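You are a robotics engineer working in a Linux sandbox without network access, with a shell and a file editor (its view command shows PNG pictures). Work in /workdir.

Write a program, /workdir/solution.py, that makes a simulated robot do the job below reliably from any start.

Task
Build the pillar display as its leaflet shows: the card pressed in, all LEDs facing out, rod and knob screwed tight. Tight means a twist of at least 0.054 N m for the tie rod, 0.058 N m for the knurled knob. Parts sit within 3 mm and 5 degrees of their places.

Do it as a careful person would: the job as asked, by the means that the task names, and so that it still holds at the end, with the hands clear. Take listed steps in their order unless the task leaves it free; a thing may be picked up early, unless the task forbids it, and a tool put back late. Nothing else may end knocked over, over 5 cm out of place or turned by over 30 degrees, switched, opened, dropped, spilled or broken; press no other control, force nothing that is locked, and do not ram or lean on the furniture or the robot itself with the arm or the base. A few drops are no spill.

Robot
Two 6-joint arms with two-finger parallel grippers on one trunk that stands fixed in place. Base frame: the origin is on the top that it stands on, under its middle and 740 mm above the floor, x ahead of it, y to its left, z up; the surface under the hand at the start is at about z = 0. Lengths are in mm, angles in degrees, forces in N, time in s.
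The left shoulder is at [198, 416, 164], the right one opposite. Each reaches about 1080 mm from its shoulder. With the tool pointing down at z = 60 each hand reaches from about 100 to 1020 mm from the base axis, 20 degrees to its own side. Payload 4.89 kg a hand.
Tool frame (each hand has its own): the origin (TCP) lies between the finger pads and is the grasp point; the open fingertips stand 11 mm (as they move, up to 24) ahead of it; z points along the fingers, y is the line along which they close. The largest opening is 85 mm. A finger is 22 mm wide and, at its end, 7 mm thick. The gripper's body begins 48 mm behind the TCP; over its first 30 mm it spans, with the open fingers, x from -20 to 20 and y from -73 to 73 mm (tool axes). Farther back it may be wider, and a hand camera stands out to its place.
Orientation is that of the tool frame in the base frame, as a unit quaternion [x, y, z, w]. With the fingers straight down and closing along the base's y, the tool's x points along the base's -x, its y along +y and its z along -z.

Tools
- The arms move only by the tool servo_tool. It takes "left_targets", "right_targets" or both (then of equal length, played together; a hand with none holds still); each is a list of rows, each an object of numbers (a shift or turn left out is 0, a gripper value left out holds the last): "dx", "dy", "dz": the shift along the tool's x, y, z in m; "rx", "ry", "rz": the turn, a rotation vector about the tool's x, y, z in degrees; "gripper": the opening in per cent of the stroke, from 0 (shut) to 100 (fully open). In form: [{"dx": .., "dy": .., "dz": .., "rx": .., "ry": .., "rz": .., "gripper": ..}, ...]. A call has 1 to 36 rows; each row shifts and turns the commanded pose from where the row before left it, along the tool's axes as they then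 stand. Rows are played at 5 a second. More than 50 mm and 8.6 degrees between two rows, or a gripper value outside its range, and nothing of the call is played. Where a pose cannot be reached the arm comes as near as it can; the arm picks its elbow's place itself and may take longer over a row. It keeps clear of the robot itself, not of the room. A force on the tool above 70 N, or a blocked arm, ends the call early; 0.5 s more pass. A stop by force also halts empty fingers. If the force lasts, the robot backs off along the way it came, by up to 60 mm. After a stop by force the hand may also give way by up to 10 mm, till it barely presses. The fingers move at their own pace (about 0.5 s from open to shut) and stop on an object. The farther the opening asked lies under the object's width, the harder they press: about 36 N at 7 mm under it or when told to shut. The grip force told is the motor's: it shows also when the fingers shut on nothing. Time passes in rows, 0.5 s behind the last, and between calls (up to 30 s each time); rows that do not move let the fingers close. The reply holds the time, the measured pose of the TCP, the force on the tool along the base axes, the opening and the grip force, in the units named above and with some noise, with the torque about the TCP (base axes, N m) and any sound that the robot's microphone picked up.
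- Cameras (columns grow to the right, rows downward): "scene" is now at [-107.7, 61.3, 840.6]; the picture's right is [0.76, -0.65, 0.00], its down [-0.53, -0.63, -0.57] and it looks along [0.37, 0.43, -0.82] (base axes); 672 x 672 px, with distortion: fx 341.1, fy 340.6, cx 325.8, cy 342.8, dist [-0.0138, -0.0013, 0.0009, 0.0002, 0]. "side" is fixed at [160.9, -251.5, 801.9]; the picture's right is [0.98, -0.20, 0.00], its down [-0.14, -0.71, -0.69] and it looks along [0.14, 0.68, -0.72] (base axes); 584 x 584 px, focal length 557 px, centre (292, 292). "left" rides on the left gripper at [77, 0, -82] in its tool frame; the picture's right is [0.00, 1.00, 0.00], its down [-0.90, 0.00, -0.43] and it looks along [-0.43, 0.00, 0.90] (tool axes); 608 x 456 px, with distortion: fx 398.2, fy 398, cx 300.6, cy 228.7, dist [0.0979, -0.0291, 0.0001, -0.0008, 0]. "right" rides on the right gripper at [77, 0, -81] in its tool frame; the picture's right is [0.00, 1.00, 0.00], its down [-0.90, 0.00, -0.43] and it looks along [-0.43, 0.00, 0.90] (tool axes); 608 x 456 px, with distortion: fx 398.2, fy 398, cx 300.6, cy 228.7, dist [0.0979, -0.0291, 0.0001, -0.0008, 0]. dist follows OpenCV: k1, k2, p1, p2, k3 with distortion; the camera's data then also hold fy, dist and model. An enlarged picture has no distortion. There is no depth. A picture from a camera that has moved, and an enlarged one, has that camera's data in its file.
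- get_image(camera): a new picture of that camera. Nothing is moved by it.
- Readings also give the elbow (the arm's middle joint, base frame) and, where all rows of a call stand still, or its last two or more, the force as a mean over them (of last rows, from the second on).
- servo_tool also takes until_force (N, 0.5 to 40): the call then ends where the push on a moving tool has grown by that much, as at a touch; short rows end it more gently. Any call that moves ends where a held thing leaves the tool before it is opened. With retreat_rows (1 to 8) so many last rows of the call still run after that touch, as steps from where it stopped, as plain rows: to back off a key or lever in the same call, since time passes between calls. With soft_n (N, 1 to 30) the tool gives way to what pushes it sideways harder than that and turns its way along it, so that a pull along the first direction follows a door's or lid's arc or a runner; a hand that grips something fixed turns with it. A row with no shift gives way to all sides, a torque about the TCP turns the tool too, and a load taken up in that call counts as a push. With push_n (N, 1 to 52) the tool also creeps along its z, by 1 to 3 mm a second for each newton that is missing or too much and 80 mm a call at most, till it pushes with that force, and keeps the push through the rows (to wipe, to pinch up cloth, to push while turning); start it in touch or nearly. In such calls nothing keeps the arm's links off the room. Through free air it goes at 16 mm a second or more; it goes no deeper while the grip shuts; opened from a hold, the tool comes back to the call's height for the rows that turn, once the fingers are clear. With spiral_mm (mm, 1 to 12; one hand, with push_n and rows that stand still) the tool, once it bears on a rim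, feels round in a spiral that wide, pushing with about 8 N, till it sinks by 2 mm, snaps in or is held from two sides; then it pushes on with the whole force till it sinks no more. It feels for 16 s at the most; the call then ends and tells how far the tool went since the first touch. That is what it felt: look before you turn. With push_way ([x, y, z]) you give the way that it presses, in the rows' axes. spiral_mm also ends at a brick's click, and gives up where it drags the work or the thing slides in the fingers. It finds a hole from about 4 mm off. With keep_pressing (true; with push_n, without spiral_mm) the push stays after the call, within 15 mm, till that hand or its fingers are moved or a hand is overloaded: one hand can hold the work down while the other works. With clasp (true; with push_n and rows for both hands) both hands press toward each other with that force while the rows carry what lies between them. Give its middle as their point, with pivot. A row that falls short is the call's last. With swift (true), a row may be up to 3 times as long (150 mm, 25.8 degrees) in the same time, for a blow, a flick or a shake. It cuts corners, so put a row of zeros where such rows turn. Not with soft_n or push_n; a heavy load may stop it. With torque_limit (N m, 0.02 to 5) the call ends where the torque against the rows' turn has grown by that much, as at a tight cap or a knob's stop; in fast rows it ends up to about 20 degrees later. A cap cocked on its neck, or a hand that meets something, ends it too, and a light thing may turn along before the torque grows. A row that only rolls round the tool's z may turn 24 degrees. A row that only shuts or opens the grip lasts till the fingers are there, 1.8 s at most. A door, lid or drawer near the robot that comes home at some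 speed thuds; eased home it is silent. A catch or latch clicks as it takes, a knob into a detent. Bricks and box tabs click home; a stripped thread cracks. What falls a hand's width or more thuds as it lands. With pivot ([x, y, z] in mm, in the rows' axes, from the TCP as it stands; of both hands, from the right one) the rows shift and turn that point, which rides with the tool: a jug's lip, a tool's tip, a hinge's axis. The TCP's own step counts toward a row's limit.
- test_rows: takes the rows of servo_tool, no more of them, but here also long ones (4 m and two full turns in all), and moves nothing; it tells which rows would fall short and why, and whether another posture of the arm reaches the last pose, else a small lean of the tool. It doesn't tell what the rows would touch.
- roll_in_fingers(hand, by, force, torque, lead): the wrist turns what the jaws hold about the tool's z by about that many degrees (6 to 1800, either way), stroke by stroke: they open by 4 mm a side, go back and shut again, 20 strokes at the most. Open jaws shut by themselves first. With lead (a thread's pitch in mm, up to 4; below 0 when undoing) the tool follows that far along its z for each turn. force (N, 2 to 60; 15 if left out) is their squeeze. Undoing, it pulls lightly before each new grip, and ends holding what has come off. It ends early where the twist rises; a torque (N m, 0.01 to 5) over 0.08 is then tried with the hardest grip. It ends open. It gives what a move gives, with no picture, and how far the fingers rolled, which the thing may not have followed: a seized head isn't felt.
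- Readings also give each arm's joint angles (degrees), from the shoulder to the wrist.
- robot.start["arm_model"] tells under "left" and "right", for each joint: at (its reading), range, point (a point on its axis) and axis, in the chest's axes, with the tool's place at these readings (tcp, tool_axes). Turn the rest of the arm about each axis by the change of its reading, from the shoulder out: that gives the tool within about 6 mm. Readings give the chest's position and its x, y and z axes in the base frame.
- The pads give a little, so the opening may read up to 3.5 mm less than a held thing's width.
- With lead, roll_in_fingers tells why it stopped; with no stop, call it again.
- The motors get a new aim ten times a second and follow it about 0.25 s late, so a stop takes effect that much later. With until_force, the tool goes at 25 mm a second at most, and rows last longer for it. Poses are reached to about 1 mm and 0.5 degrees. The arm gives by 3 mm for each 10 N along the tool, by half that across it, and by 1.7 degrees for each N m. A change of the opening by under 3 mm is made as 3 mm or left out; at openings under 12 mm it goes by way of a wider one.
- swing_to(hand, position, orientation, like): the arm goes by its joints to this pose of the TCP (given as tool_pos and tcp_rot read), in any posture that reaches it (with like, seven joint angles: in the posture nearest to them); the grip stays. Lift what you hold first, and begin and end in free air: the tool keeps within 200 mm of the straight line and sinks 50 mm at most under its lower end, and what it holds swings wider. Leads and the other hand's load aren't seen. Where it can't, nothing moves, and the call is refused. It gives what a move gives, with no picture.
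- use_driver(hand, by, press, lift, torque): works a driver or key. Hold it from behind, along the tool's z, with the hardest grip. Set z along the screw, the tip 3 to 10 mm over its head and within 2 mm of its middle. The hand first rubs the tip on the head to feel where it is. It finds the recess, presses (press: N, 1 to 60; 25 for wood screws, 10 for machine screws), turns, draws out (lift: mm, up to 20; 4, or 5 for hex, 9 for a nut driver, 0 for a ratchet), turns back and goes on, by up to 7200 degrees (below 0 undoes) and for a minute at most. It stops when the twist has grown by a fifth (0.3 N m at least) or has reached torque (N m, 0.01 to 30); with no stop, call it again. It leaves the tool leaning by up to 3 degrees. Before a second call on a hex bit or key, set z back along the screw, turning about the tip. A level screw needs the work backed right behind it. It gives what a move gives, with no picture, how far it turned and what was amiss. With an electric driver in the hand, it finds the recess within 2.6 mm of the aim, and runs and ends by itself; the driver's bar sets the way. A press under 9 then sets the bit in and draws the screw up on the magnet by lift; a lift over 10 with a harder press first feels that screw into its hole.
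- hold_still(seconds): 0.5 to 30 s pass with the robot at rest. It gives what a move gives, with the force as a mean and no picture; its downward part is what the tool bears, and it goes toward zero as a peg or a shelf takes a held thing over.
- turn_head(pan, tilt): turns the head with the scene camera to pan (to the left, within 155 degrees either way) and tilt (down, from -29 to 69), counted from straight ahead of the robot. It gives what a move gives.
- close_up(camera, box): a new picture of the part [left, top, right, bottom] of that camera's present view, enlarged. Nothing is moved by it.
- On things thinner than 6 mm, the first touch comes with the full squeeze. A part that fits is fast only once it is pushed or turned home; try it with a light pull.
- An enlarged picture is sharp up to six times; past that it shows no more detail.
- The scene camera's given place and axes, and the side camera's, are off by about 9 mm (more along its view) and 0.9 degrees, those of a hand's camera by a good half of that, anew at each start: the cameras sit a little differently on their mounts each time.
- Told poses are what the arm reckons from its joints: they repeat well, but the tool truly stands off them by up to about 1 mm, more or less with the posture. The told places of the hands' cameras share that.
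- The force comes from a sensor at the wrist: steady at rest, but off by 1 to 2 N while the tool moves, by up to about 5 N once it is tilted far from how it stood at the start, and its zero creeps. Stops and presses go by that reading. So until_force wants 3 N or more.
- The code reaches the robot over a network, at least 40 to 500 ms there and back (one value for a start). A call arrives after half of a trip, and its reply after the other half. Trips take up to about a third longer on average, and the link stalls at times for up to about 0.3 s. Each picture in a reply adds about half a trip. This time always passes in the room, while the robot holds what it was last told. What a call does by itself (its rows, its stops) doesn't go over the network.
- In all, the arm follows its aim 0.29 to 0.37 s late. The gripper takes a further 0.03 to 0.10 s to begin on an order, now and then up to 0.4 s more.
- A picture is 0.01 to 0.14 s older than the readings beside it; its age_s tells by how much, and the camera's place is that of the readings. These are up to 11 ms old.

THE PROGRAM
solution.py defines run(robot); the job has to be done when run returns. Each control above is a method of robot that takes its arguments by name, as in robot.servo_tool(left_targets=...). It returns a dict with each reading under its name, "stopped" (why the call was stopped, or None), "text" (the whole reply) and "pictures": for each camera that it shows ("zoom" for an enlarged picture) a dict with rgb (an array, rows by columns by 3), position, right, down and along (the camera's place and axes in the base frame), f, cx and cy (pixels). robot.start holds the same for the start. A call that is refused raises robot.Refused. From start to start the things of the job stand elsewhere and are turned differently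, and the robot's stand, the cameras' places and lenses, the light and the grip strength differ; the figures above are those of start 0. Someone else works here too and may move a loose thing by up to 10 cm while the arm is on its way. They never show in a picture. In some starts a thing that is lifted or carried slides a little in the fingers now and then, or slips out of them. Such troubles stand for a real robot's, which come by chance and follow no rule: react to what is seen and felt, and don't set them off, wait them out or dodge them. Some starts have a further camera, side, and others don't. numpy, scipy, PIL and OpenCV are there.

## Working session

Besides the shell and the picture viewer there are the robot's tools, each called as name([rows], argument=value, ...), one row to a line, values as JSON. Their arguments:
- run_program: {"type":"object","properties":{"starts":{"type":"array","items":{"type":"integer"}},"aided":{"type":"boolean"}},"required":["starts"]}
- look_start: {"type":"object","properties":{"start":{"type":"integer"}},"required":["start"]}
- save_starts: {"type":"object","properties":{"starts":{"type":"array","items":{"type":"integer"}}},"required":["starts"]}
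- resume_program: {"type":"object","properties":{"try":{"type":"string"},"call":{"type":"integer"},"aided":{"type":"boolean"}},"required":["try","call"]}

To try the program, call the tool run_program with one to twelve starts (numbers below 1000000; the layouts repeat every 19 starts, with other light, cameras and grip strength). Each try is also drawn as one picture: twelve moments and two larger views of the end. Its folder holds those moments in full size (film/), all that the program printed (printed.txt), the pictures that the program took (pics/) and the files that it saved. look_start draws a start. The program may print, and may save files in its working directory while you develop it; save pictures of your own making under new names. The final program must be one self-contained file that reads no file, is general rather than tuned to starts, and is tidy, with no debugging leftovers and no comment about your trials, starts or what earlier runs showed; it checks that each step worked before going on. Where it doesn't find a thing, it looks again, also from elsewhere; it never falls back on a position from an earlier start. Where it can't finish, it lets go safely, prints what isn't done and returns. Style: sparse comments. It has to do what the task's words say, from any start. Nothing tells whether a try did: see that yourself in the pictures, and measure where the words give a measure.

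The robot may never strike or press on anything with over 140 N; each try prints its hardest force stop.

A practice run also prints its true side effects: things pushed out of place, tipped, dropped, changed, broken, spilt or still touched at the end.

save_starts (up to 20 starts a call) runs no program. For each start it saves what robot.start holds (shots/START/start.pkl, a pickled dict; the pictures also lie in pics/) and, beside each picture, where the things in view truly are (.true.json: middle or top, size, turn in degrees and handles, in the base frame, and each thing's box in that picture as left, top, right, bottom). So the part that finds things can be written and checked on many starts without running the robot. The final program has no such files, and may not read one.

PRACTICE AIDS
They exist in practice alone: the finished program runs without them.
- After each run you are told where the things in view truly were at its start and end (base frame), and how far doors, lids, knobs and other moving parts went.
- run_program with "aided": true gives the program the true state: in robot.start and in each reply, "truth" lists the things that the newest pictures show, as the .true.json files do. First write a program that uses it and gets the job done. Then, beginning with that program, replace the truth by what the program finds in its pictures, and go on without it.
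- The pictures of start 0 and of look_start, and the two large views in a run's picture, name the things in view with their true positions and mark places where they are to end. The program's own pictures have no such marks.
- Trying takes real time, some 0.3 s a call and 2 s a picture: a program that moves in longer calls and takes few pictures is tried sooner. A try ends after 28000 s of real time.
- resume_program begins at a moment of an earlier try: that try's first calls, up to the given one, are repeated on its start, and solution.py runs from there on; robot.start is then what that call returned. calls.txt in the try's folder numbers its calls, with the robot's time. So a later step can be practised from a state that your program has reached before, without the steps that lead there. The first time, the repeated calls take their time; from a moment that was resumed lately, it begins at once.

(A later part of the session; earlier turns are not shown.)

run_program(starts=[116,117,118,119,120,121])

```text
start 116: the program ran to its end; ended at 1081 s after 331 calls; force stops 0; side effects: none; picture: runs/052_start116/film.png
truly, at the start (base frame, mm): pillar base middle [356.0, -71.0, 21.0], turned 153.0 degrees; corner post middle [326.0, 226.0, 75.0], turned -102.0 degrees; corner post middle [315.0, 172.0, 75.0], turned -102.0 degrees; corner post middle [389.0, 212.0, 75.0], turned -102.0 degrees; corner post middle [378.0, 158.0, 75.0], turned -102.0 degrees; narrow led module middle [310.0, -230.0, 64.0], turned -99.0 degrees; narrow led module middle [363.0, -239.0, 64.0], turned -99.0 degrees; narrow led module middle [416.0, -248.0, 64.0], turned -99.0 degrees; narrow led module middle [470.0, -256.0, 64.0], turned -99.0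 degrees; pillar cap middle [489.0, -412.0, 13.0], turned 26.0 degrees; player card middle [367.0, 105.0, 34.0], turned -102.0 degrees; tie rod middle [301.0, 120.0, 83.0], turned -102.0 degrees; knurled knob middle [169.0, -167.0, 9.0], turned -170.0 degrees; pillar leaflet middle [627.0, -54.0, 133.0], turned -90.0 degrees; carrying handle middle [471.0, -620.0, 26.0], turned -90.0 degrees; side lock middle [409.0, -588.0, 16.0], turned -90.0 degrees
truly, at the end (base frame, mm): pillar base middle [355.0, -71.0, 21.0], turned 153.0 degrees; corner post middle [305.0, -88.0, 85.0], turned -116.0 degrees; corner post middle [339.0, -21.0, 85.0], turned -118.0 degrees; corner post middle [372.0, -121.0, 85.0], turned -117.0 degrees; narrow led module middle [390.0, -88.0, 94.0], turned 64.0 degrees; narrow led module middle [322.0, -54.0, 94.0], turned -116.0 degrees; narrow led module middle [373.0, -37.0, 94.0], turned 154.0 degrees; narrow led module middle [339.0, -105.0, 94.0], turned -26.0 degrees; pillar cap middle [356.0, -71.0, 161.0], turned 63.0 degrees; player card middle [348.0, -86.0, 65.0], turned 153.0 degrees; tie rod middle [355.0, -71.0, 105.0], turned -111.0 degrees; knurled knob middle [355.0, -71.0, 183.0], turned 122.0 degrees; module holder middle [390.0, -243.0, 14.0], turned -99.0 degrees; pillar leaflet middle [627.0, -54.0, 133.0], turned -90.0 degrees; post holder middle [346.0, 165.0, 14.0], turned -102.0 degrees
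The pillar display is built.

start 117: the program ran to its end; ended at 1331 s after 384 calls; force stops 0; side effects: none; picture: runs/052_start117/film.png
truly, at the start (base frame, mm): pillar base middle [235.0, 230.0, 21.0], turned 69.0 degrees; corner post middle [395.0, 384.0, 75.0], turned -92.0 degrees; corner post middle [393.0, 329.0, 75.0], turned -92.0 degrees; corner post middle [459.0, 382.0, 75.0], turned -92.0 degrees; corner post middle [457.0, 327.0, 75.0], turned -92.0 degrees; narrow led module middle [299.0, -5.0, 64.0], turned -84.0 degrees; narrow led module middle [353.0, 1.0, 64.0], turned -84.0 degrees; narrow led module middle [407.0, 7.0, 64.0], turned -84.0 degrees; narrow led module middle [461.0, 12.0, 64.0], turned -84.0 degrees; pillar cap middle [157.0, -116.0, 13.0], turned 13.0 degrees; player card middle [456.0, 272.0, 34.0], turned -92.0 degrees; tie rod middle [388.0, 276.0, 83.0], turned -92.0 degrees; knurled knob middle [361.0, -285.0, 9.0], turned 105.0 degrees; module holder middle [380.0, 4.0, 14.0], turned -84.0 degrees; pillar leaflet middle [611.0, 151.0, 133.0], turned -89.0 degrees; post holder middle [425.0, 328.0, 14.0], turned -92.0 degrees
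truly, at the end (base frame, mm): pillar base middle [235.0, 230.0, 21.0], turned 69.0 degrees; corner post middle [284.0, 252.0, 85.0], turned -111.0 degrees; corner post middle [257.0, 182.0, 85.0], turned -112.0 degrees; corner post middle [214.0, 279.0, 85.0], turned -111.0 degrees; corner post middle [187.0, 209.0, 85.0], turned -112.0 degrees; narrow led module middle [270.0, 217.0, 94.0], turned 68.0 degrees; narrow led module middle [222.0, 196.0, 94.0], turned -21.0 degrees; narrow led module middle [249.0, 265.0, 94.0], turned 159.0 degrees; narrow led module middle [201.0, 244.0, 94.0], turned -111.0 degrees; pillar cap middle [236.0, 230.0, 161.0], turned 69.0 degrees; player card middle [220.0, 237.0, 65.0], turned 69.0 degrees; tie rod middle [235.0, 230.0, 105.0], turned -156.0 degrees; knurled knob middle [235.0, 230.0, 183.0], turned 149.0 degrees; post holder middle [425.0, 328.0, 14.0], turned -92.0 degrees; module holder middle [380.0, 4.0, 14.0], turned -84.0 degrees; pillar leaflet middle [611.0, 151.0, 133.0], turned -89.0 degrees
Trying again: the cap left the fingers.
The pillar display is built.

start 118: the program ran to its end; ended at 1169 s after 365 calls; force stops 0; side effects: none; picture: runs/052_start118/film.png
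truly, at the start (base frame, mm): pillar base middle [349.0, 54.0, 21.0], turned -154.0 degrees; corner post middle [224.0, 328.0, 75.0], turned -91.0 degrees; corner post middle [223.0, 273.0, 75.0], turned -91.0 degrees; corner post middle [288.0, 327.0, 75.0], turned -91.0 degrees; corner post middle [287.0, 272.0, 75.0], turned -91.0 degrees; narrow led module middle [237.0, -103.0, 64.0], turned -92.0 degrees; narrow led module middle [291.0, -105.0, 64.0], turned -92.0 degrees; narrow led module middle [345.0, -107.0, 64.0], turned -92.0 degrees; narrow led module middle [399.0, -108.0, 64.0], turned -92.0 degrees; pillar cap middle [135.0, -257.0, 13.0], turned 144.0 degrees; player card middle [286.0, 217.0, 34.0], turned -91.0 degrees; tie rod middle [219.0, 220.0, 83.0], turned -91.0 degrees; knurled knob middle [178.0, -4.0, 9.0], turned -139.0 degrees; pillar leaflet middle [570.0, 154.0, 133.0], turned -88.0 degrees; module holder middle [318.0, -106.0, 14.0], turned -92.0 degrees; carrying handle middle [421.0, -470.0, 26.0], turned -90.0 degrees
truly, at the end (base frame, mm): pillar base middle [349.0, 54.0, 21.0], turned -154.0 degrees; corner post middle [332.0, 3.0, 85.0], turned -153.0 degrees; corner post middle [399.0, 37.0, 85.0], turned -154.0 degrees; corner post middle [298.0, 70.0, 85.0], turned -154.0 degrees; corner post middle [366.0, 104.0, 85.0], turned -154.0 degrees; narrow led module middle [315.0, 37.0, 94.0], turned -63.0 degrees; narrow led module middle [383.0, 70.0, 94.0], turned 117.0 degrees; narrow led module middle [365.0, 20.0, 94.0], turned 26.0 degrees; narrow led module middle [332.0, 87.0, 94.0], turned -154.0 degrees; pillar cap middle [349.0, 53.0, 161.0], turned -154.0 degrees; knurled knob middle [349.0, 54.0,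 183.0], turned -141.0 degrees; module holder middle [318.0, -106.0, 14.0], turned -92.0 degrees; pillar leaflet middle [570.0, 154.0, 133.0], turned -88.0 degrees; post holder middle [255.0, 273.0, 14.0], turned -91.0 degrees
Trying again: the rack stands otherwise than it was thought to.
Trying again: the card left the fingers.
The pillar display is built.

start 119: the program ran to its end; ended at 1067 s after 373 calls; force stops 0; side effects: none; picture: runs/052_start119/film.png
truly, at the start (base frame, mm): pillar base middle [338.0, -77.0, 21.0], turned 38.0 degrees; corner post middle [351.0, 220.0, 75.0], turned -102.0 degrees; corner post middle [340.0, 166.0, 75.0], turned -102.0 degrees; corner post middle [414.0, 206.0, 75.0], turned -102.0 degrees; corner post middle [402.0, 153.0, 75.0], turned -102.0 degrees; narrow led module middle [289.0, -250.0, 64.0], turned -90.0 degrees; narrow led module middle [343.0, -251.0, 64.0], turned -90.0 degrees; narrow led module middle [397.0, -251.0, 64.0], turned -90.0 degrees; narrow led module middle [451.0, -251.0, 64.0], turned -90.0 degrees; pillar cap middle [207.0, -405.0, 13.0], turned -78.0 degrees; player card middle [391.0, 99.0, 34.0], turned -102.0 degrees; tie rod middle [325.0, 115.0, 83.0], turned -102.0 degrees; knurled knob middle [444.0, -373.0, 9.0], turned 128.0 degrees; pillar leaflet middle [620.0, -38.0, 133.0], turned -92.0 degrees; carrying handle middle [471.0, -620.0, 26.0], turned -90.0 degrees; side lock middle [409.0, -588.0, 16.0], turned -90.0 degrees
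truly, at the end (base frame, mm): pillar base middle [338.0, -77.0, 21.0], turned 38.0 degrees; corner post middle [285.0, -71.0, 85.0], turned -142.0 degrees; corner post middle [344.0, -24.0, 85.0], turned -142.0 degrees; corner post middle [331.0, -130.0, 85.0], turned -142.0 degrees; corner post middle [390.0, -84.0, 85.0], turned -142.0 degrees; narrow led module middle [361.0, -106.0, 94.0], turned 38.0 degrees; narrow led module middle [314.0, -46.0, 94.0], turned -142.0 degrees; narrow led module middle [368.0, -54.0, 94.0], turned 128.0 degrees; narrow led module middle [308.0, -100.0, 94.0], turned -52.0 degrees; pillar cap middle [338.0, -78.0, 161.0], turned -52.0 degrees; player card middle [327.0, -64.0, 65.0], turned 38.0 degrees; tie rod middle [338.0, -77.0, 105.0], turned -92.0 degrees; knurled knob middle [338.0, -77.0, 183.0], turned 142.0 degrees; module holder middle [370.0, -251.0, 14.0], turned -90.0 degrees; pillar leaflet middle [620.0, -38.0, 133.0], turned -92.0 degrees; post holder middle [371.0, 159.0, 14.0], turned -102.0 degrees
Trying again: the knob has to be looked at again.
The pillar display is built.

start 120: the program ran to its end; ended at 1146 s after 422 calls; force stops 0; side effects: none; picture: runs/052_start120/film.png
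truly, at the start (base frame, mm): pillar base middle [347.0, 459.0, 21.0], turned -54.0 degrees; corner post middle [354.0, 747.0, 75.0], turned -115.0 degrees; corner post middle [331.0, 697.0, 75.0], turned -115.0 degrees; corner post middle [412.0, 720.0, 75.0], turned -115.0 degrees; corner post middle [389.0, 670.0, 75.0], turned -115.0 degrees; narrow led module middle [243.0, 287.0, 64.0], turned -92.0 degrees; narrow led module middle [297.0, 285.0, 64.0], turned -92.0 degrees; narrow led module middle [351.0, 283.0, 64.0], turned -92.0 degrees; narrow led module middle [405.0, 280.0, 64.0], turned -92.0 degrees; pillar cap middle [362.0, 136.0, 13.0], turned 34.0 degrees; player card middle [366.0, 620.0, 34.0], turned -115.0 degrees; tie rod middle [306.0, 650.0, 83.0], turned -115.0 degrees; knurled knob middle [562.0, 204.0, 9.0], turned 6.0 degrees; carrying handle middle [471.0, -70.0, 26.0], turned -90.0 degrees; side lock middle [409.0, -38.0, 16.0], turned -90.0 degrees; lock holder middle [435.0, -70.0, 7.0], turned -90.0 degrees
truly, at the end (base frame, mm): pillar base middle [347.0, 459.0, 21.0], turned -54.0 degrees; corner post middle [355.0, 511.0, 85.0], turned -144.0 degrees; corner post middle [399.0, 451.0, 85.0], turned -144.0 degrees; corner post middle [294.0, 467.0, 85.0], turned -144.0 degrees; corner post middle [339.0, 407.0, 85.0], turned -145.0 degrees; narrow led module middle [377.0, 481.0, 94.0], turned 126.0 degrees; narrow led module middle [369.0, 428.0, 94.0], turned 37.0 degrees; narrow led module middle [325.0, 490.0, 94.0], turned -144.0 degrees; narrow led module middle [316.0, 437.0, 94.0], turned -53.0 degrees; pillar cap middle [347.0, 459.0, 161.0], turned 126.0 degrees; player card middle [360.0, 469.0, 65.0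], turned 126.0 degrees; tie rod middle [347.0, 459.0, 105.0], turned -139.0 degrees; knurled knob middle [347.0, 459.0, 182.0], turned 95.0 degrees; module holder middle [339.0, 283.0, 14.0], turned -92.0 degrees; pillar leaflet middle [618.0, 461.0, 133.0], turned -88.0 degrees; post holder middle [360.0, 683.0, 14.0], turned -115.0 degrees
Trying again: the card has slid in the fingers.
The pillar display is built.

start 121: the program ran to its end; ended at 974 s after 329 calls; force stops 0; side effects: none; picture: runs/052_start121/film.png
truly, at the start (base frame, mm): pillar base middle [418.0, -95.0, 21.0], turned 78.0 degrees; corner post middle [290.0, 220.0, 75.0], turned -76.0 degrees; corner post middle [303.0, 167.0, 75.0], turned -76.0 degrees; corner post middle [352.0, 236.0, 75.0], turned -76.0 degrees; corner post middle [365.0, 182.0, 75.0], turned -76.0 degrees; narrow led module middle [219.0, -266.0, 64.0], turned -82.0 degrees; narrow led module middle [273.0, -258.0, 64.0], turned -82.0 degrees; narrow led module middle [326.0, -250.0, 64.0], turned -82.0 degrees; narrow led module middle [380.0, -242.0, 64.0], turned -82.0 degrees; pillar cap middle [261.0, -435.0, 13.0], turned 17.0 degrees; player card middle [379.0, 129.0, 34.0], turned -76.0 degrees; tie rod middle [313.0, 115.0, 83.0], turned -76.0 degrees; knurled knob middle [181.0, -73.0, 9.0], turned 85.0 degrees; pillar leaflet middle [620.0, -73.0, 133.0], turned -90.0 degrees; carrying handle middle [471.0, -620.0, 26.0], turned -90.0 degrees; side lock middle [409.0, -588.0, 16.0], turned -90.0 degrees
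truly, at the end (base frame, mm): pillar base middle [418.0, -95.0, 21.0], turned 78.0 degrees; corner post middle [447.0, -139.0, 85.0], turned 168.0 degrees; corner post middle [373.0, -123.0, 85.0], turned -102.0 degrees; corner post middle [463.0, -66.0, 85.0], turned -103.0 degrees; corner post middle [389.0, -50.0, 85.0], turned -12.0 degrees; narrow led module middle [410.0, -132.0, 94.0], turned -13.0 degrees; narrow led module middle [455.0, -103.0, 94.0], turned 77.0 degrees; narrow led module middle [426.0, -57.0, 94.0], turned 167.0 degrees; narrow led module middle [381.0, -86.0, 94.0], turned -102.0 degrees; pillar cap middle [418.0, -94.0, 161.0], turned -12.0 degrees; tie rod middle [418.0, -95.0, 105.0], turned -98.0 degrees; knurled knob middle [418.0, -95.0, 183.0], turned 49.0 degrees; pillar leaflet middle [620.0, -73.0, 133.0], turned -90.0 degrees; module holder middle [300.0, -254.0, 14.0], turned -82.0 degrees; post holder middle [335.0, 175.0, 14.0], turned -76.0 degrees
Trying again: the knob stands otherwise than it was thought to.
The pillar display is built.
```

```bash
cd /workdir; cat dev/chk.py | head -40; for s in 116 117 118 119 120 121; do echo == $s; grep -E " roll | card [0-9]| trouble | dropped | found | shield " runs/052_start$s/log.txt | sed -E 's/the twist rose[^0-9]*/T /' | cut -c1-170; done
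```

```text
import sys,glob,re
for d in sorted(glob.glob(f'/workdir/runs/{sys.argv[1]}*')):
    print('==',d.split('/')[-1])
    L=open(d+'/log.txt').read().splitlines(); prev=''
    for l in L:
        w=l.split(); k=w[1]; nums=lambda s:[float(x) for x in re.findall(r'-?\d+\.?\d*',s)]
        B=re.findall(r'\[([^\]]*)\]',l); s=re.search(r' s=([\d.]+)',l); s=float(s.group(1)) if s else 1
        T=re.search(r'TRUE \[([^\]]*)\] tilt (\d+)',l); bad=T and (max(map(abs,nums(T.group(1))))>3.0 or int(T.group(2))>3)
        show= k in('trouble','dropped','room','far','near','found','slide','INJECT','STOP','CRASH','pin2') and not (k=='room' and '[0. 0.] [0. 0.]' in l) \
          or k=='survey' and min(nums(l)[-5:])<0.86 or k=='eye' and float(w[-1])>0.3 or k=='look' and s<0.55 or k in('seated','pin') and (s<0.42 or bad) and not (k=='pin' and '-0.' in w[3]) \
          or k=='hand' and (w[3]=='2' or bad) or k=='over' and '[0 0]' not in l and '[0 0]' in prev or k=='card' and w[2] in ('25','38') or k=='leaflet' and 'None' in l \
          or k=='choose' and w[5]!='base' or k=='pull' and float(w[-1])<3 or k=='there' and s<0.35 or k=='seize' and w[3]=='True'
        if k=='over': prev=l
        if k=='trouble' and 'injected' in l or k=='dropped' and 'INJECT' in last: show=False
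        last=l
        if show:
            l=re.sub(r' n=\d+ s=[\d.]+ \[[^\]]*\]','',l) if k in('hand',) else re.sub(r'(s=[\d.]+) \[[^\]]*\]',r'\1',l)
            l=re.sub(r'(\d\.\d)\d+',r'\1',l) if k in('hand','found','pin','pin2','over','seize') else l
            print(re.sub(r'\[ ','[',re.sub(r' +',' ',l))[:130])
    print('rolls',[int(float(re.search(r'([\d.]+) \[',l).group(1))) for l in L if ' roll ' in l],'locates',sum(' locate ' in l for l in L),'hops',sum(' over ' in l and '[0 0]' not in l for l in L),'end',L[-1][:40])
== 116
171 pin card 0.00 [-1.75  0.16  0.04 -0.6   0.12 -0.05]  n=124 s=0.79 [-1.7   0.41  0.04 -0.6   0.12 -0.05] #9
180 hand card 1 [-1.22  0.01  1.05  0.    1.42 -0.  ]  n=95 s=0.00 [0. 0. 0. 0. 0. 0.] #10
184 hand card 2 [ 0.24  0.01  0.48  0.   -0.01 -0.  ]  n=95 s=0.00 [0. 0. 0. 0. 0. 0.] #11
192 hand card 1 [-1.43  0.    0.6   0.    1.56 -0.  ]  n=95 s=0.00 [0. 0. 0. 0. 0. 0.] #13
195 hand card 2 [ 0.15  0.    0.06 -0.    0.14 -0.  ]  n=95 s=0.00 [0. 0. 0. 0. 0. 0.] #14
208 card 15 -0.5 snap [ 0.  -1.1  2.2]
335 roll None 900.0 [355.5 -71.4 146.7] None 0.27648594161771733
395 roll None 900.0 [356.3 -70.6 143.1] None 0.27306173521528415
420 roll the twist at the wrist rose to the torque asked for 193.0 [356.1 -70.8 142.3] None -0.2582320590021532
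432 roll the twist at the wrist rose to the torque asked for 1.0 [356.1 -70.8 142.3] None -0.3259427037193909
967 roll None 890.0 [355.4 -71.3 204.3] None -2.705108721912719
1029 roll None 900.0 [355.7 -71.5 201.3] None -2.710575527518387
1064 roll the twist at the wrist rose to the torque asked for 228.0 [355.  -71.5 200.3] None 0.29402133092960214
1076 roll the twist at the wrist rose to the torque asked for 0.0 [355.1 -71.4 200.5] None 0.26361170153095553
== 117
208 pin card 0.00 [ 1.07  0.29 -0.17 -0.52 -0.08  0.04]  n=137 s=0.86 [ 1.04  0.51 -0.17 -0.52 -0.08  0.04] #14
218 hand card 1 [-0.35  0.01  0.57  0.    0.37  0.  ]  n=91 s=0.00 [0. 0. 0. 0. 0. 0.] #15
229 hand card 1 [ 0.14  0.    0.33 -0.   -0.15  0.  ]  n=93 s=0.00 [0. 0. 0. 0. 0. 0.] #17
243 card 15 0.5 snap [ 0.06  0.48 13.32]
247 card 0.0 [-0.4  0.7  1.3]
369 roll None 900.0 [235.7 230.6 148.7] None -2.6943507528998127
428 roll None 900.0 [235.4 230.6 145.7] None -2.7027547736037345
459 roll the twist at the wrist rose to the torque asked for 203.0 [235.5 230.4 144.9] None -0.20156673364472338
471 roll the twist at the wrist rose to the torque asked for 1.0 [235.7 230.1 144.9] None -0.32556628308033525
963 dropped cap [194.36 -69.57 221.22]
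967 trouble the cap left the fingers
1037 found cap None False 0 [ 158.74 -114.8     0.      0.      0.     11.01] 
1218 roll None 900.0 [235.2 230.8 204.5] None -2.518334000706871
1279 roll None 900.0 [235.6 230.6 202.1] None -2.510627559708966
1313 roll the twist at the wrist rose to the torque asked for 214.0 [235.7 230.7 201.1] None -0.3126484915538988
1325 roll the twist at the wrist rose to the torque asked for 0.0 [235.7 230.8 201.1] None -0.3142981148585676
== 118
144 trouble the rack stands otherwise than it was thought to
168 pin card 0.00 [ 0.44  0.35 -0.26 -0.65  0.04  0.12]  n=133 s=0.69 [ 0.46  0.63 -0.26 -0.65  0.04  0.12] #10
177 dropped card [286.38 216.9   60.26]
181 trouble the card left the fingers
223 near card 0.50  #12
223 found card holder False 0 [285.81 216.74   4.15  -0.82   0.98 -90.91] 
246 pin2 card 0.50 [-0.34 -0.23  0.14 -0.21  0.05  0.1 ]  n=135 s=0.66 [ 0.09 -0.04 -0.96  0.    0.    0.  ] #14
256 hand card 1 [ 0.4   0.02  0.67 -0.   -0.47  0.  ]  n=94 s=0.00 [0. 0. 0. 0. 0. 0.] #15
262 hand card 1 [-0.39 -0.   -0.12 -0.    0.52 -0.  ]  n=90 s=0.00 [0. 0. 0. 0. 0. 0.] #17
274 card 15 -0.9 snap [ 0.4  0.8 -1.1]
400 roll None 900.0 [348.9  53.6 149. ] None -2.347335266594399
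458 roll None 900.0 [348.7  53.5 145.8] None -2.339886422226358
490 roll the twist at the wrist rose to the torque asked for 202.0 [348.1  53.8 144.8] None 0.15481759762037203
502 roll the twist at the wrist rose to the torque asked for 1.0 [347.9  53.9 144.7] None 0.07934224062636111
1058 roll None 900.0 [348.8  53.5 203.9] None -2.3336040847975346
1119 roll None 900.0 [349.   54.1 203.4] None -2.334252990016667
1152 roll the twist at the wrist rose to the torque asked for 224.0 [348.8  53.6 203. ] None 0.03411604816783427
1164 roll the twist at the wrist rose to the torque asked for 1.0 [348.7  53.2 203.1] None 0.03463763985741229
== 119
152 pin card 0.00 [ 1.09  0.07 -0.26 -0.79  0.1   0.01]  n=134 s=0.70 [ 1.13  0.4  -0.26 -0.79  0.1   0.01] #9
160 hand card 1 [-0.13  0.02  0.24 -0.    0.08 -0.  ]  n=94 s=0.00 [0. 0. 0. 0. 0. 0.] #10
169 hand card 1 [-0.09 -0.   -0.47 -0.    0.36  0.  ]  n=96 s=0.00 [0. 0. 0. 0. 0. 0.] #12
180 card 15 -1.3 snap [0.8 1.1 0.8]
292 roll None 900.0 [338.2 -77.5 147.2] None -2.5314446872761565
351 roll None 900.0 [338.  -77.5 144.1] None -2.5305023360035057
391 roll the twist at the wrist rose to the torque asked for 191.0 [337.7 -77.6 143. ] None 0.008277544425654898
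403 roll the twist at the wrist rose to the torque asked for 0.0 [337.6 -77.5 143. ] None -0.02755907602936012
846 trouble the knob has to be looked at again
954 roll None 900.0 [337.8 -77.2 204.1] None -2.539389413559005
1016 roll None 900.0 [338.  -77.1 201.7] None -2.532705112955047
1050 roll the twist at the wrist rose to the torque asked for 235.0 [338.1 -77.3 201. ] None 0.6119451276443848
1062 roll the twist at the wrist rose to the torque asked for 0.0 [338.  -77.3 201.3] None 0.5786079528816633
== 120
174 pin card 0.00 [-0.86  0.45 -0.09  0.11  0.06 -0.25]  n=130 s=0.76 [-0.84  0.41 -0.09  0.11  0.06 -0.25] #13
183 hand card 1 [-0.56 -0.    1.06  0.    0.58 -0.  ]  n=109 s=0.00 [0. 0. 0. 0. 0. 0.] #14
189 hand card 1 [ 1.4   0.   -0.62  0.   -2.07  0.  ]  n=109 s=0.00 [0. 0. 0. 0. 0. 0.] #16
192 hand card 2 [-0.61  0.   -0.55  0.    0.29 -0.  ]  n=109 s=0.00 [0. 0. 0. 0. 0. 0.] #17
202 card 15 6.0 None [-0.9 -0.3 -1. ]
211 card 15 6.0 None [-1.8 -0.2 -0.7]
221 card 15 5.1 None [-2.2  0.   0.5]
225 card 24 5.1 None [-0.8  0.   0.4]
230 trouble the card has slid in the fingers
237 hand card 1 [ 1.36 -0.    1.05  0.   -1.84 -0.  ]  n=109 s=0.00 [0. 0. 0. 0. 0. 0.] #20
239 hand card 2 [ 1.24 -0.    0.89  0.   -1.94 -0.  ]  n=108 s=0.00 [0. 0. 0. 0. 0. 0.] #21
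297 near card 0.54  #25
297 found card holder False 0 [366.33 618.87   4.21   0.59   0.41  65.81] 
317 pin2 card 0.57 [ 0.24  0.41 -0.68 -0.11 -0.14  0.1 ]  n=131 s=0.81 [0.57 0.06 0.07 0.   0.   0.  ] #27
325 hand card 1 [-0.3  -0.01  0.09  0.    0.33  0.  ]  n=109 s=0.00 [0. 0. 0. 0. 0. 0.] #28
333 hand card 1 [-0.32 -0.    0.39 -0.    0.53  0.  ]  n=109 s=0.00 [0. 0. 0. 0. 0. 0.] #30
344 card 15 0.1 snap [ 2.2 -1.9 -1.2]
455 roll None 900.0 [347.1 459.  147.6] None -2.5891980158838845
512 roll None 900.0 [347.  459.  144.1] None -2.5923817835040786
543 roll the twist at the wrist rose to the torque asked for 205.0 [347.  459.1 143.3] None -0.000650866977286649
554 roll the twist at the wrist rose to the torque asked for 1.0 [347.  459.1 143.3] None -0.06185181325704029
1037 roll None 900.0 [347.4 460.  201.8] None -2.6078512575878254
1096 roll None 900.0 [347.1 459.5 200. ] None -2.6158381947142892
1130 roll the twist at the wrist rose to the torque asked for 230.0 [347.  459.2 198.9] None 0.5094471908433154
1142 roll the twist at the wrist rose to the torque asked for 7.0 [347.  459.2 199. ] None 0.27387196010350295
== 121
150 pin card 0.00 [ 0.48  1.37 -0.07 -0.35 -0.02 -0.02]  n=138 s=0.83 [ 0.47  1.51 -0.07 -0.35 -0.02 -0.02] #9
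158 hand card 1 [ 0.01  0.01  0.44 -0.    0.08  0.  ]  n=97 s=0.00 [0. 0. 0. 0. 0. 0.] #10
167 hand card 1 [ 0.05  0.   -0.34 -0.    0.2   0.  ]  n=97 s=0.00 [0. 0. 0. 0. 0. 0.] #12
178 card 15 -0.5 snap [1.2 0.6 0.5]
286 roll None 900.0 [417.9 -94.9 149.7] None -2.509223421131314
345 roll None 900.0 [418.1 -94.8 145.6] None -2.51192066451332
376 roll the twist at the wrist rose to the torque asked for 192.0 [417.8 -94.8 144.5] None 0.08218925547612856
387 roll the twist at the wrist rose to the torque asked for 1.0 [417.7 -94.8 144.5] None 0.006818740333151098
764 trouble the knob stands otherwise than it was thought to
864 roll None 900.0 [418.  -94.8 203.5] None -2.5060154340045404
925 roll None 900.0 [417.4 -94.8 199.9] None -2.5053911344748467
958 roll the twist at the wrist rose to the torque asked for 220.0 [417.5 -94.7 199.5] None -0.3047519664734912
969 roll the twist at the wrist rose to the torque asked for 1.0 [417.5 -94.7 199.6] None -0.3469536647556633
```

run_program(starts=[122,123,124,125,126,127])

```text
start 122: the program ran to its end; ended at 998 s after 357 calls; force stops 0; side effects: none; picture: runs/053_start122/film.png
truly, at the start (base frame, mm): pillar base middle [234.0, 650.0, 21.0], turned 174.0 degrees; corner post middle [346.0, 814.0, 75.0], turned -86.0 degrees; corner post middle [350.0, 759.0, 75.0], turned -86.0 degrees; corner post middle [410.0, 818.0, 75.0], turned -86.0 degrees; corner post middle [413.0, 763.0, 75.0], turned -86.0 degrees; narrow led module middle [231.0, 393.0, 64.0], turned -78.0 degrees; narrow led module middle [284.0, 404.0, 64.0], turned -78.0 degrees; narrow led module middle [337.0, 415.0, 64.0], turned -78.0 degrees; narrow led module middle [390.0, 426.0, 64.0], turned -78.0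 degrees; pillar cap middle [376.0, 207.0, 13.0], turned -122.0 degrees; player card middle [418.0, 709.0, 34.0], turned -86.0 degrees; tie rod middle [350.0, 706.0, 83.0], turned -86.0 degrees; knurled knob middle [509.0, 434.0, 9.0], turned 6.0 degrees; carrying handle middle [471.0, 30.0, 26.0], turned -90.0 degrees; pillar leaflet middle [606.0, 679.0, 133.0], turned -91.0 degrees; side lock middle [409.0, -2.0, 16.0], turned -90.0 degrees
truly, at the end (base frame, mm): pillar base middle [234.0, 650.0, 21.0], turned 174.0 degrees; corner post middle [275.0, 683.0, 85.0], turned -96.0 degrees; corner post middle [201.0, 691.0, 85.0], turned -96.0 degrees; corner post middle [268.0, 609.0, 85.0], turned -96.0 degrees; corner post middle [193.0, 616.0, 85.0], turned -96.0 degrees; narrow led module middle [238.0, 687.0, 94.0], turned 174.0 degrees; narrow led module middle [272.0, 646.0, 94.0], turned 85.0 degrees; narrow led module middle [197.0, 654.0, 94.0], turned -96.0 degrees; narrow led module middle [231.0, 612.0, 94.0], turned -6.0 degrees; pillar cap middle [234.0, 650.0, 161.0], turned -5.0 degrees; player card middle [232.0, 633.0, 65.0], turned 174.0 degrees; tie rod middle [234.0, 650.0, 105.0], turned -45.0 degrees; knurled knob middle [234.0, 650.0, 183.0], turned 17.0 degrees; post holder middle [382.0, 761.0, 14.0], turned -86.0 degrees; module holder middle [310.0, 409.0, 14.0], turned -78.0 degrees; pillar leaflet middle [606.0, 679.0, 133.0], turned -91.0 degrees
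The pillar display is built.

start 123: the program ran to its end; ended at 1155 s after 394 calls; force stops 0; side effects: none; picture: runs/053_start123/film.png
truly, at the start (base frame, mm): pillar base middle [384.0, 127.0, 21.0], turned 53.0 degrees; corner post middle [345.0, 440.0, 75.0], turned -106.0 degrees; corner post middle [330.0, 387.0, 75.0], turned -106.0 degrees; corner post middle [407.0, 423.0, 75.0], turned -106.0 degrees; corner post middle [392.0, 370.0, 75.0], turned -106.0 degrees; narrow led module middle [322.0, -73.0, 64.0], turned -92.0 degrees; narrow led module middle [376.0, -75.0, 64.0], turned -92.0 degrees; narrow led module middle [430.0, -77.0, 64.0], turned -92.0 degrees; narrow led module middle [484.0, -78.0, 64.0], turned -92.0 degrees; pillar cap middle [213.0, -157.0, 13.0], turned -178.0 degrees; player card middle [377.0, 317.0, 34.0], turned -106.0 degrees; tie rod middle [313.0, 337.0, 83.0], turned -106.0 degrees; knurled knob middle [217.0, 0.0, 9.0], turned -54.0 degrees; module holder middle [403.0, -76.0, 14.0], turned -92.0 degrees; pillar leaflet middle [624.0, 140.0, 133.0], turned -90.0 degrees; post holder middle [361.0, 379.0, 14.0], turned -106.0 degrees
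truly, at the end (base frame, mm): pillar base middle [383.0, 127.0, 21.0], turned 53.0 degrees; corner post middle [331.0, 120.0, 85.0], turned 143.0 degrees; corner post middle [391.0, 74.0, 85.0], turned -126.0 degrees; corner post middle [376.0, 179.0, 85.0], turned -126.0 degrees; corner post middle [436.0, 134.0, 85.0], turned -127.0 degrees; narrow led module middle [361.0, 97.0, 94.0], turned -37.0 degrees; narrow led module middle [406.0, 157.0, 94.0], turned 143.0 degrees; narrow led module middle [414.0, 105.0, 94.0], turned 53.0 degrees; narrow led module middle [353.0, 149.0, 94.0], turned -127.0 degrees; pillar cap middle [384.0, 127.0, 161.0], turned -127.0 degrees; player card middle [370.0, 137.0, 65.0], turned 53.0 degrees; tie rod middle [383.0, 127.0, 105.0], turned -168.0 degrees; knurled knob middle [383.0, 127.0, 183.0], turned -74.0 degrees; pillar leaflet middle [624.0, 140.0, 133.0], turned -90.0 degrees; module holder middle [403.0, -76.0, 14.0], turned -92.0 degrees; post holder middle [361.0, 379.0, 14.0], turned -106.0 degrees
Trying again: the rack stands otherwise than it was thought to.
Trying again: the post left the fingers.
Trying again: the post left the fingers.
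The pillar display is built.

start 124: the program ran to its end; ended at 1075 s after 383 calls; force stops 0; side effects: none; picture: runs/053_start124/film.png
truly, at the start (base frame, mm): pillar base middle [300.0, 470.0, 21.0], turned -92.0 degrees; corner post middle [280.0, 762.0, 75.0], turned -91.0 degrees; corner post middle [279.0, 707.0, 75.0], turned -91.0 degrees; corner post middle [344.0, 761.0, 75.0], turned -91.0 degrees; corner post middle [343.0, 706.0, 75.0], turned -91.0 degrees; narrow led module middle [237.0, 284.0, 64.0], turned -94.0 degrees; narrow led module middle [291.0, 280.0, 64.0], turned -94.0 degrees; narrow led module middle [345.0, 277.0, 64.0], turned -94.0 degrees; narrow led module middle [399.0, 274.0, 64.0], turned -94.0 degrees; pillar cap middle [343.0, 130.0, 13.0], turned -83.0 degrees; player card middle [343.0, 651.0, 34.0], turned -91.0 degrees; tie rod middle [276.0, 654.0, 83.0], turned -91.0 degrees; knurled knob middle [416.0, 445.0, 9.0], turned 126.0 degrees; pillar leaflet middle [585.0, 597.0, 133.0], turned -99.0 degrees; side lock middle [409.0, -38.0, 16.0], turned -90.0 degrees; magnet foot middle [312.0, -14.0, 18.0], turned -90.0 degrees
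truly, at the end (base frame, mm): pillar base middle [300.0, 470.0, 21.0], turned -92.0 degrees; corner post middle [336.0, 431.0, 85.0], turned 176.0 degrees; corner post middle [339.0, 506.0, 85.0], turned -92.0 degrees; corner post middle [261.0, 434.0, 85.0], turned -94.0 degrees; corner post middle [264.0, 509.0, 85.0], turned -93.0 degrees; narrow led module middle [338.0, 468.0, 94.0], turned 87.0 degrees; narrow led module middle [301.0, 508.0, 94.0], turned 177.0 degrees; narrow led module middle [298.0, 432.0, 94.0], turned -2.0 degrees; narrow led module middle [263.0, 472.0, 94.0], turned -92.0 degrees; pillar cap middle [300.0, 469.0, 161.0], turned -3.0 degrees; player card middle [317.0, 470.0, 65.0], turned -93.0 degrees; tie rod middle [300.0, 470.0, 105.0], turned -134.0 degrees; knurled knob middle [300.0, 470.0, 182.0], turned 77.0 degrees; module holder middle [317.0, 279.0, 14.0], turned -94.0 degrees; post holder middle [312.0, 706.0, 14.0], turned -91.0 degrees; pillar leaflet middle [585.0, 597.0, 133.0], turned -99.0 degrees
The pillar display is built.

start 125: the program ran to its end; ended at 1089 s after 374 calls; force stops 0; side effects: none; picture: runs/053_start125/film.png
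truly, at the start (base frame, mm): pillar base middle [299.0, 527.0, 21.0], turned 90.0 degrees; corner post middle [291.0, 751.0, 75.0], turned -93.0 degrees; corner post middle [288.0, 696.0, 75.0], turned -93.0 degrees; corner post middle [355.0, 748.0, 75.0], turned -93.0 degrees; corner post middle [352.0, 693.0, 75.0], turned -93.0 degrees; narrow led module middle [232.0, 381.0, 64.0], turned -98.0 degrees; narrow led module middle [285.0, 374.0, 64.0], turned -98.0 degrees; narrow led module middle [339.0, 366.0, 64.0], turned -98.0 degrees; narrow led module middle [392.0, 359.0, 64.0], turned -98.0 degrees; pillar cap middle [97.0, 219.0, 13.0], turned -119.0 degrees; player card middle [349.0, 638.0, 34.0], turned -93.0 degrees; tie rod middle [282.0, 643.0, 83.0], turned -93.0 degrees; knurled knob middle [406.0, 491.0, 9.0], turned -46.0 degrees; pillar leaflet middle [575.0, 575.0, 133.0], turned -90.0 degrees; carrying handle middle [421.0, -20.0, 26.0], turned -90.0 degrees; side lock middle [359.0, 12.0, 16.0], turned -90.0 degrees
truly, at the end (base frame, mm): pillar base middle [299.0, 527.0, 21.0], turned 90.0 degrees; corner post middle [336.0, 490.0, 85.0], turned 179.0 degrees; corner post middle [337.0, 564.0, 85.0], turned -90.0 degrees; corner post middle [261.0, 490.0, 85.0], turned 180.0 degrees; corner post middle [261.0, 565.0, 85.0], turned -90.0 degrees; narrow led module middle [337.0, 527.0, 94.0], turned 90.0 degrees; narrow led module middle [300.0, 565.0, 94.0], turned 180.0 degrees; narrow led module middle [299.0, 489.0, 94.0], turned 0.0 degrees; narrow led module middle [261.0, 527.0, 94.0], turned -90.0 degrees; pillar cap middle [299.0, 527.0, 161.0], turned 90.0 degrees; player card middle [282.0, 527.0, 65.0], turned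 90.0 degrees; tie rod middle [299.0, 527.0, 105.0], turned -128.0 degrees; knurled knob middle [299.0, 527.0, 183.0], turned 16.0 degrees; module holder middle [310.0, 370.0, 14.0], turned -97.0 degrees; post holder middle [321.0, 695.0, 14.0], turned -93.0 degrees; pillar leaflet middle [575.0, 575.0, 133.0], turned -90.0 degrees
The pillar display is built.

start 126: the program ran to its end; ended at 1200 s after 381 calls; force stops 0; side effects: none; picture: runs/053_start126/film.png
truly, at the start (base frame, mm): pillar base middle [404.0, 484.0, 21.0], turned 161.0 degrees; corner post middle [322.0, 741.0, 75.0], turned -85.0 degrees; corner post middle [326.0, 686.0, 75.0], turned -85.0 degrees; corner post middle [386.0, 746.0, 75.0], turned -85.0 degrees; corner post middle [390.0, 692.0, 75.0], turned -85.0 degrees; narrow led module middle [256.0, 305.0, 64.0], turned -94.0 degrees; narrow led module middle [309.0, 301.0, 64.0], turned -94.0 degrees; narrow led module middle [363.0, 298.0, 64.0], turned -94.0 degrees; narrow led module middle [417.0, 294.0, 64.0], turned -94.0 degrees; pillar cap middle [558.0, 236.0, 13.0], turned -104.0 degrees; player card middle [395.0, 637.0, 34.0], turned -85.0 degrees; tie rod middle [328.0, 633.0, 83.0], turned -85.0 degrees; knurled knob middle [227.0, 392.0, 9.0], turned -148.0 degrees; post holder middle [358.0, 689.0, 14.0], turned -85.0 degrees; pillar leaflet middle [625.0, 555.0, 133.0], turned -90.0 degrees; carrying handle middle [471.0, -70.0, 26.0], turned -90.0 degrees
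truly, at the end (base frame, mm): pillar base middle [404.0, 484.0, 21.0], turned 161.0 degrees; corner post middle [381.0, 532.0, 85.0], turned -109.0 degrees; corner post middle [452.0, 508.0, 85.0], turned -109.0 degrees; corner post middle [428.0, 437.0, 85.0], turned 161.0 degrees; corner post middle [357.0, 461.0, 85.0], turned -110.0 degrees; narrow led module middle [417.0, 520.0, 94.0], turned 160.0 degrees; narrow led module middle [440.0, 472.0, 94.0], turned 72.0 degrees; narrow led module middle [393.0, 449.0, 94.0], turned -19.0 degrees; narrow led module middle [369.0, 497.0, 94.0], turned -109.0 degrees; pillar cap middle [405.0, 484.0, 161.0], turned -19.0 degrees; player card middle [399.0, 468.0, 65.0], turned 160.0 degrees; tie rod middle [404.0, 484.0, 105.0], turned -102.0 degrees; knurled knob middle [404.0, 484.0, 183.0], turned -150.0 degrees; pillar leaflet middle [625.0, 555.0, 133.0], turned -90.0 degrees; module holder middle [352.0, 299.0, 14.0], turned -94.0 degrees; post holder middle [358.0, 689.0, 14.0], turned -85.0 degrees
Trying again: the cap stands otherwise than it was thought to.
The pillar display is built.

start 127: the program ran to its end; ended at 1020 s after 332 calls; force stops 0; side effects: none; picture: runs/053_start127/film.png
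truly, at the start (base frame, mm): pillar base middle [210.0, 121.0, 21.0], turned -27.0 degrees; corner post middle [395.0, 304.0, 75.0], turned -89.0 degrees; corner post middle [396.0, 249.0, 75.0], turned -89.0 degrees; corner post middle [459.0, 305.0, 75.0], turned -89.0 degrees; corner post middle [460.0, 250.0, 75.0], turned -89.0 degrees; narrow led module middle [303.0, -74.0, 64.0], turned -87.0 degrees; narrow led module middle [357.0, -71.0, 64.0], turned -87.0 degrees; narrow led module middle [411.0, -68.0, 64.0], turned -87.0 degrees; narrow led module middle [465.0, -65.0, 64.0], turned -87.0 degrees; pillar cap middle [197.0, -219.0, 13.0], turned -175.0 degrees; player card middle [462.0, 195.0, 34.0], turned -89.0 degrees; tie rod middle [395.0, 195.0, 83.0], turned -89.0 degrees; knurled knob middle [454.0, 117.0, 9.0], turned 18.0 degrees; pillar leaflet middle [622.0, 137.0, 133.0], turned -91.0 degrees; post holder middle [428.0, 249.0, 14.0], turned -89.0 degrees; module holder middle [384.0, -69.0, 14.0], turned -87.0 degrees
truly, at the end (base frame, mm): pillar base middle [210.0, 121.0, 21.0], turned -27.0 degrees; corner post middle [260.0, 137.0, 85.0], turned -117.0 degrees; corner post middle [226.0, 70.0, 85.0], turned -116.0 degrees; corner post middle [159.0, 104.0, 85.0], turned -117.0 degrees; corner post middle [193.0, 171.0, 85.0], turned -117.0 degrees; narrow led module middle [193.0, 87.0, 94.0], turned -27.0 degrees; narrow led module middle [243.0, 104.0, 94.0], turned 62.0 degrees; narrow led module middle [227.0, 154.0, 94.0], turned 153.0 degrees; narrow led module middle [176.0, 137.0, 94.0], turned -117.0 degrees; pillar cap middle [210.0, 121.0, 161.0], turned -117.0 degrees; player card middle [216.0, 136.0, 65.0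], turned -27.0 degrees; tie rod middle [210.0, 121.0, 105.0], turned -67.0 degrees; knurled knob middle [210.0, 121.0, 183.0], turned -48.0 degrees; post holder middle [429.0, 249.0, 14.0], turned -89.0 degrees; module holder middle [385.0, -69.0, 14.0], turned -87.0 degrees; pillar leaflet middle [622.0, 137.0, 133.0], turned -91.0 degrees
The pillar display is built.
```

```bash
cd /workdir; ls runs/053_start127 | head -20; grep -n "TURNS\|'card'" src/a_shapes.py | head -20; grep -n -i "card" NOTES* notes* 2>/dev/null | head; ls; python3 dev/chk.py 053 | cut -c1-120
```

```text
calls.txt
dbg
errs.txt
film
film.png
log.txt
pics
printed.txt
solution.py
trace.txt
142:    'card': Shape(
160:    'card': [shift(0, 17, 35.5)],
168:STROKE = {'card': 6.5, 'rod': 7.5, 'post': 20, 'module': 121, 'cap': 35, 'knob': 9}
170:TURNS = {'card': (0,), 'post': range(0, 360, 90), 'module': (0,), 'cap': range(0, 360, 90),
172:ORDER = ('card', 'rod') + ('post',) * 4 + ('module',) * 4 + ('cap', 'knob')
238:    parts = [Thing('card', shift(55, 32, 4), holder), Thing('rod', shift(54, -33, 4), holder)]
dev
pics
runs
shots
solution.py
src
start0
summ.py
summ2.py
== 053_start122
122 room [58.78 12.05] [0. 0.]
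150 slide rack [58.78 12.05] [59.9 13.5]
579 over module [0. 0.] [0.3 0.8 126.4 0.2 -0.0 0.1]
657 hand module 2 [1.7 0.0 1.0 -0. -0.6 -0. ] #72
711 slide rack [-59.9 -13.5] [-61.7 -13.7]
rolls [900, 900, 192, 1, 900, 900, 213, 1] locates 0 hops 6 end 994 roll the twist at the wrist rose to 
== 053_start123
113 trouble the rack stands otherwise than it was thought to
414 hand post 2 [0. -0.0 -1.7 -0.1 0. -0. ] #26
447 dropped post [344.96 439.88 60.22]
450 trouble the post left the fingers
470 far post [345. 440.] 0.75 0.75 0.75 #31
494 near post 0.78 #32
494 found post holder False 0 [345.5 439.7 5.1 -0.1 0.2 163.0] 
512 pin2 post 0.8 [0.2 0.1 0.2 -0.0 -0.0 -0.0] n=121 s=0.9 #34
596 dropped post [406.23 422.88 57.1 ]
599 trouble the post left the fingers
622 far post [406. 423.] 0.73 0.71 0.71 #49
645 near post 0.76 #50
645 found post holder False 0 [406.6 422.4 5.0 -0.1 0.3 163.2 ] 
662 pin2 post 0.7 [-0.0 0.0 -0.6 -0.0 0.0 0.0] n=123 s=0.9 #52
713 hand module 2 [-0.2 -0. 1.2 0. 0.0 -0. ] #62
724 over module [0. 0.] [0.8 -0.7 126.4 -0.0 -0.1 -0.0]
750 pin module -1.0 [2.0 1.4 -0.2 -0.2 -0.6 179.5] n=162 s=0.4 #69
rolls [890, 900, 205, 0, 890, 900, 231, 0] locates 0 hops 5 end 1150 roll the twist at the wrist rose to
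== 053_start124
119 room [29.95 -1.8 ] [0. 0.]
146 slide rack [29.95 -1.8 ] [32.2 -2.4]
201 pull 0.39 0.53
204 over card [1.8 0. ] [-0.5 -0.2 9.6 0.0 -0.0 -0.0]
211 pull 0.18 0.62
269 pull -1.78 2.8499999999999996
622 over module [0. 0.] [0.2 0.2 126.6 0.0 -0.2 -0.1]
661 hand module 2 [-3.0 0. -0.1 0. 1.6 -0. ] #64
784 slide rack [-32.2 2.4] [-33.6 3.4]
rolls [900, 900, 205, 1, 900, 900, 219, 0] locates 0 hops 11 end 1070 roll the twist at the wrist rose to
== 053_start125
110 eye left 5 [2.18 2.98 2.07 0.62 0.21 0.5 2.71 4.65 -0.34 -0.56] 0.31
110 eye left 5 [2.18 2.99 2.06 0.62 0.21 0.49 -0.01 -0. -0.33 0.01] 0.31
110 eye left 5 [2.18 2.99 2.06 0.62 0.21 0.49 -0. -0. -0.33 -0. ] 0.31
129 room [44.58 -6.11] [0. 0.]
156 slide rack [44.58 -6.11] [47.2 -7.2]
617 over module [0. 0.] [-0.3 0.1 126.1 -0.1 0.0 -0.1]
758 slide rack [-47.2 7.2] [-48.8 8.8]
764 hand module 2 [-0.7 -0. 0.8 -0. 0.6 0. ] #80
831 choose knob left 3.4 None [420. 568. 0.] 28 20
rolls [890, 900, 200, 1, 890, 900, 226, 0] locates 0 hops 4 end 1084 roll the twist at the wrist rose to
== 053_start126
143 room [14.97 -1.02] [0. 0.]
170 slide rack [14.97 -1.02] [16.4 -0.9]
664 over module [0. 0.] [0.5 0.1 126.0 -0.1 -0.0 0.1]
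770 hand module 2 [1.0 0. -1.1 0. -0.3 -0. ] #74
852 trouble the cap stands otherwise than it was thought to
891 choose knob left 4.5 None [244. 685. 0.] 28 20
979 pull -0.69 -0.94
988 over knob [1.8 0. ] [-0.3 0.1 12.3 -0.1 -0.0 -0.0]
1000 pull 0.95 0.83
rolls [900, 900, 202, 1, 890, 900, 234, 1] locates 0 hops 6 end 1195 roll the twist at the wrist rose to
== 053_start127
195 hand rod 2 [1.5 1.5 0.8 0.8 -0.8 0. ] #17
581 over module [0. 0.] [0.0 -0.3 125.6 -0.1 0.1 -0.2]
rolls [900, 900, 191, 0, 900, 900, 220, 8] locates 0 hops 4 end 1016 roll the twist at the wrist rose to
```

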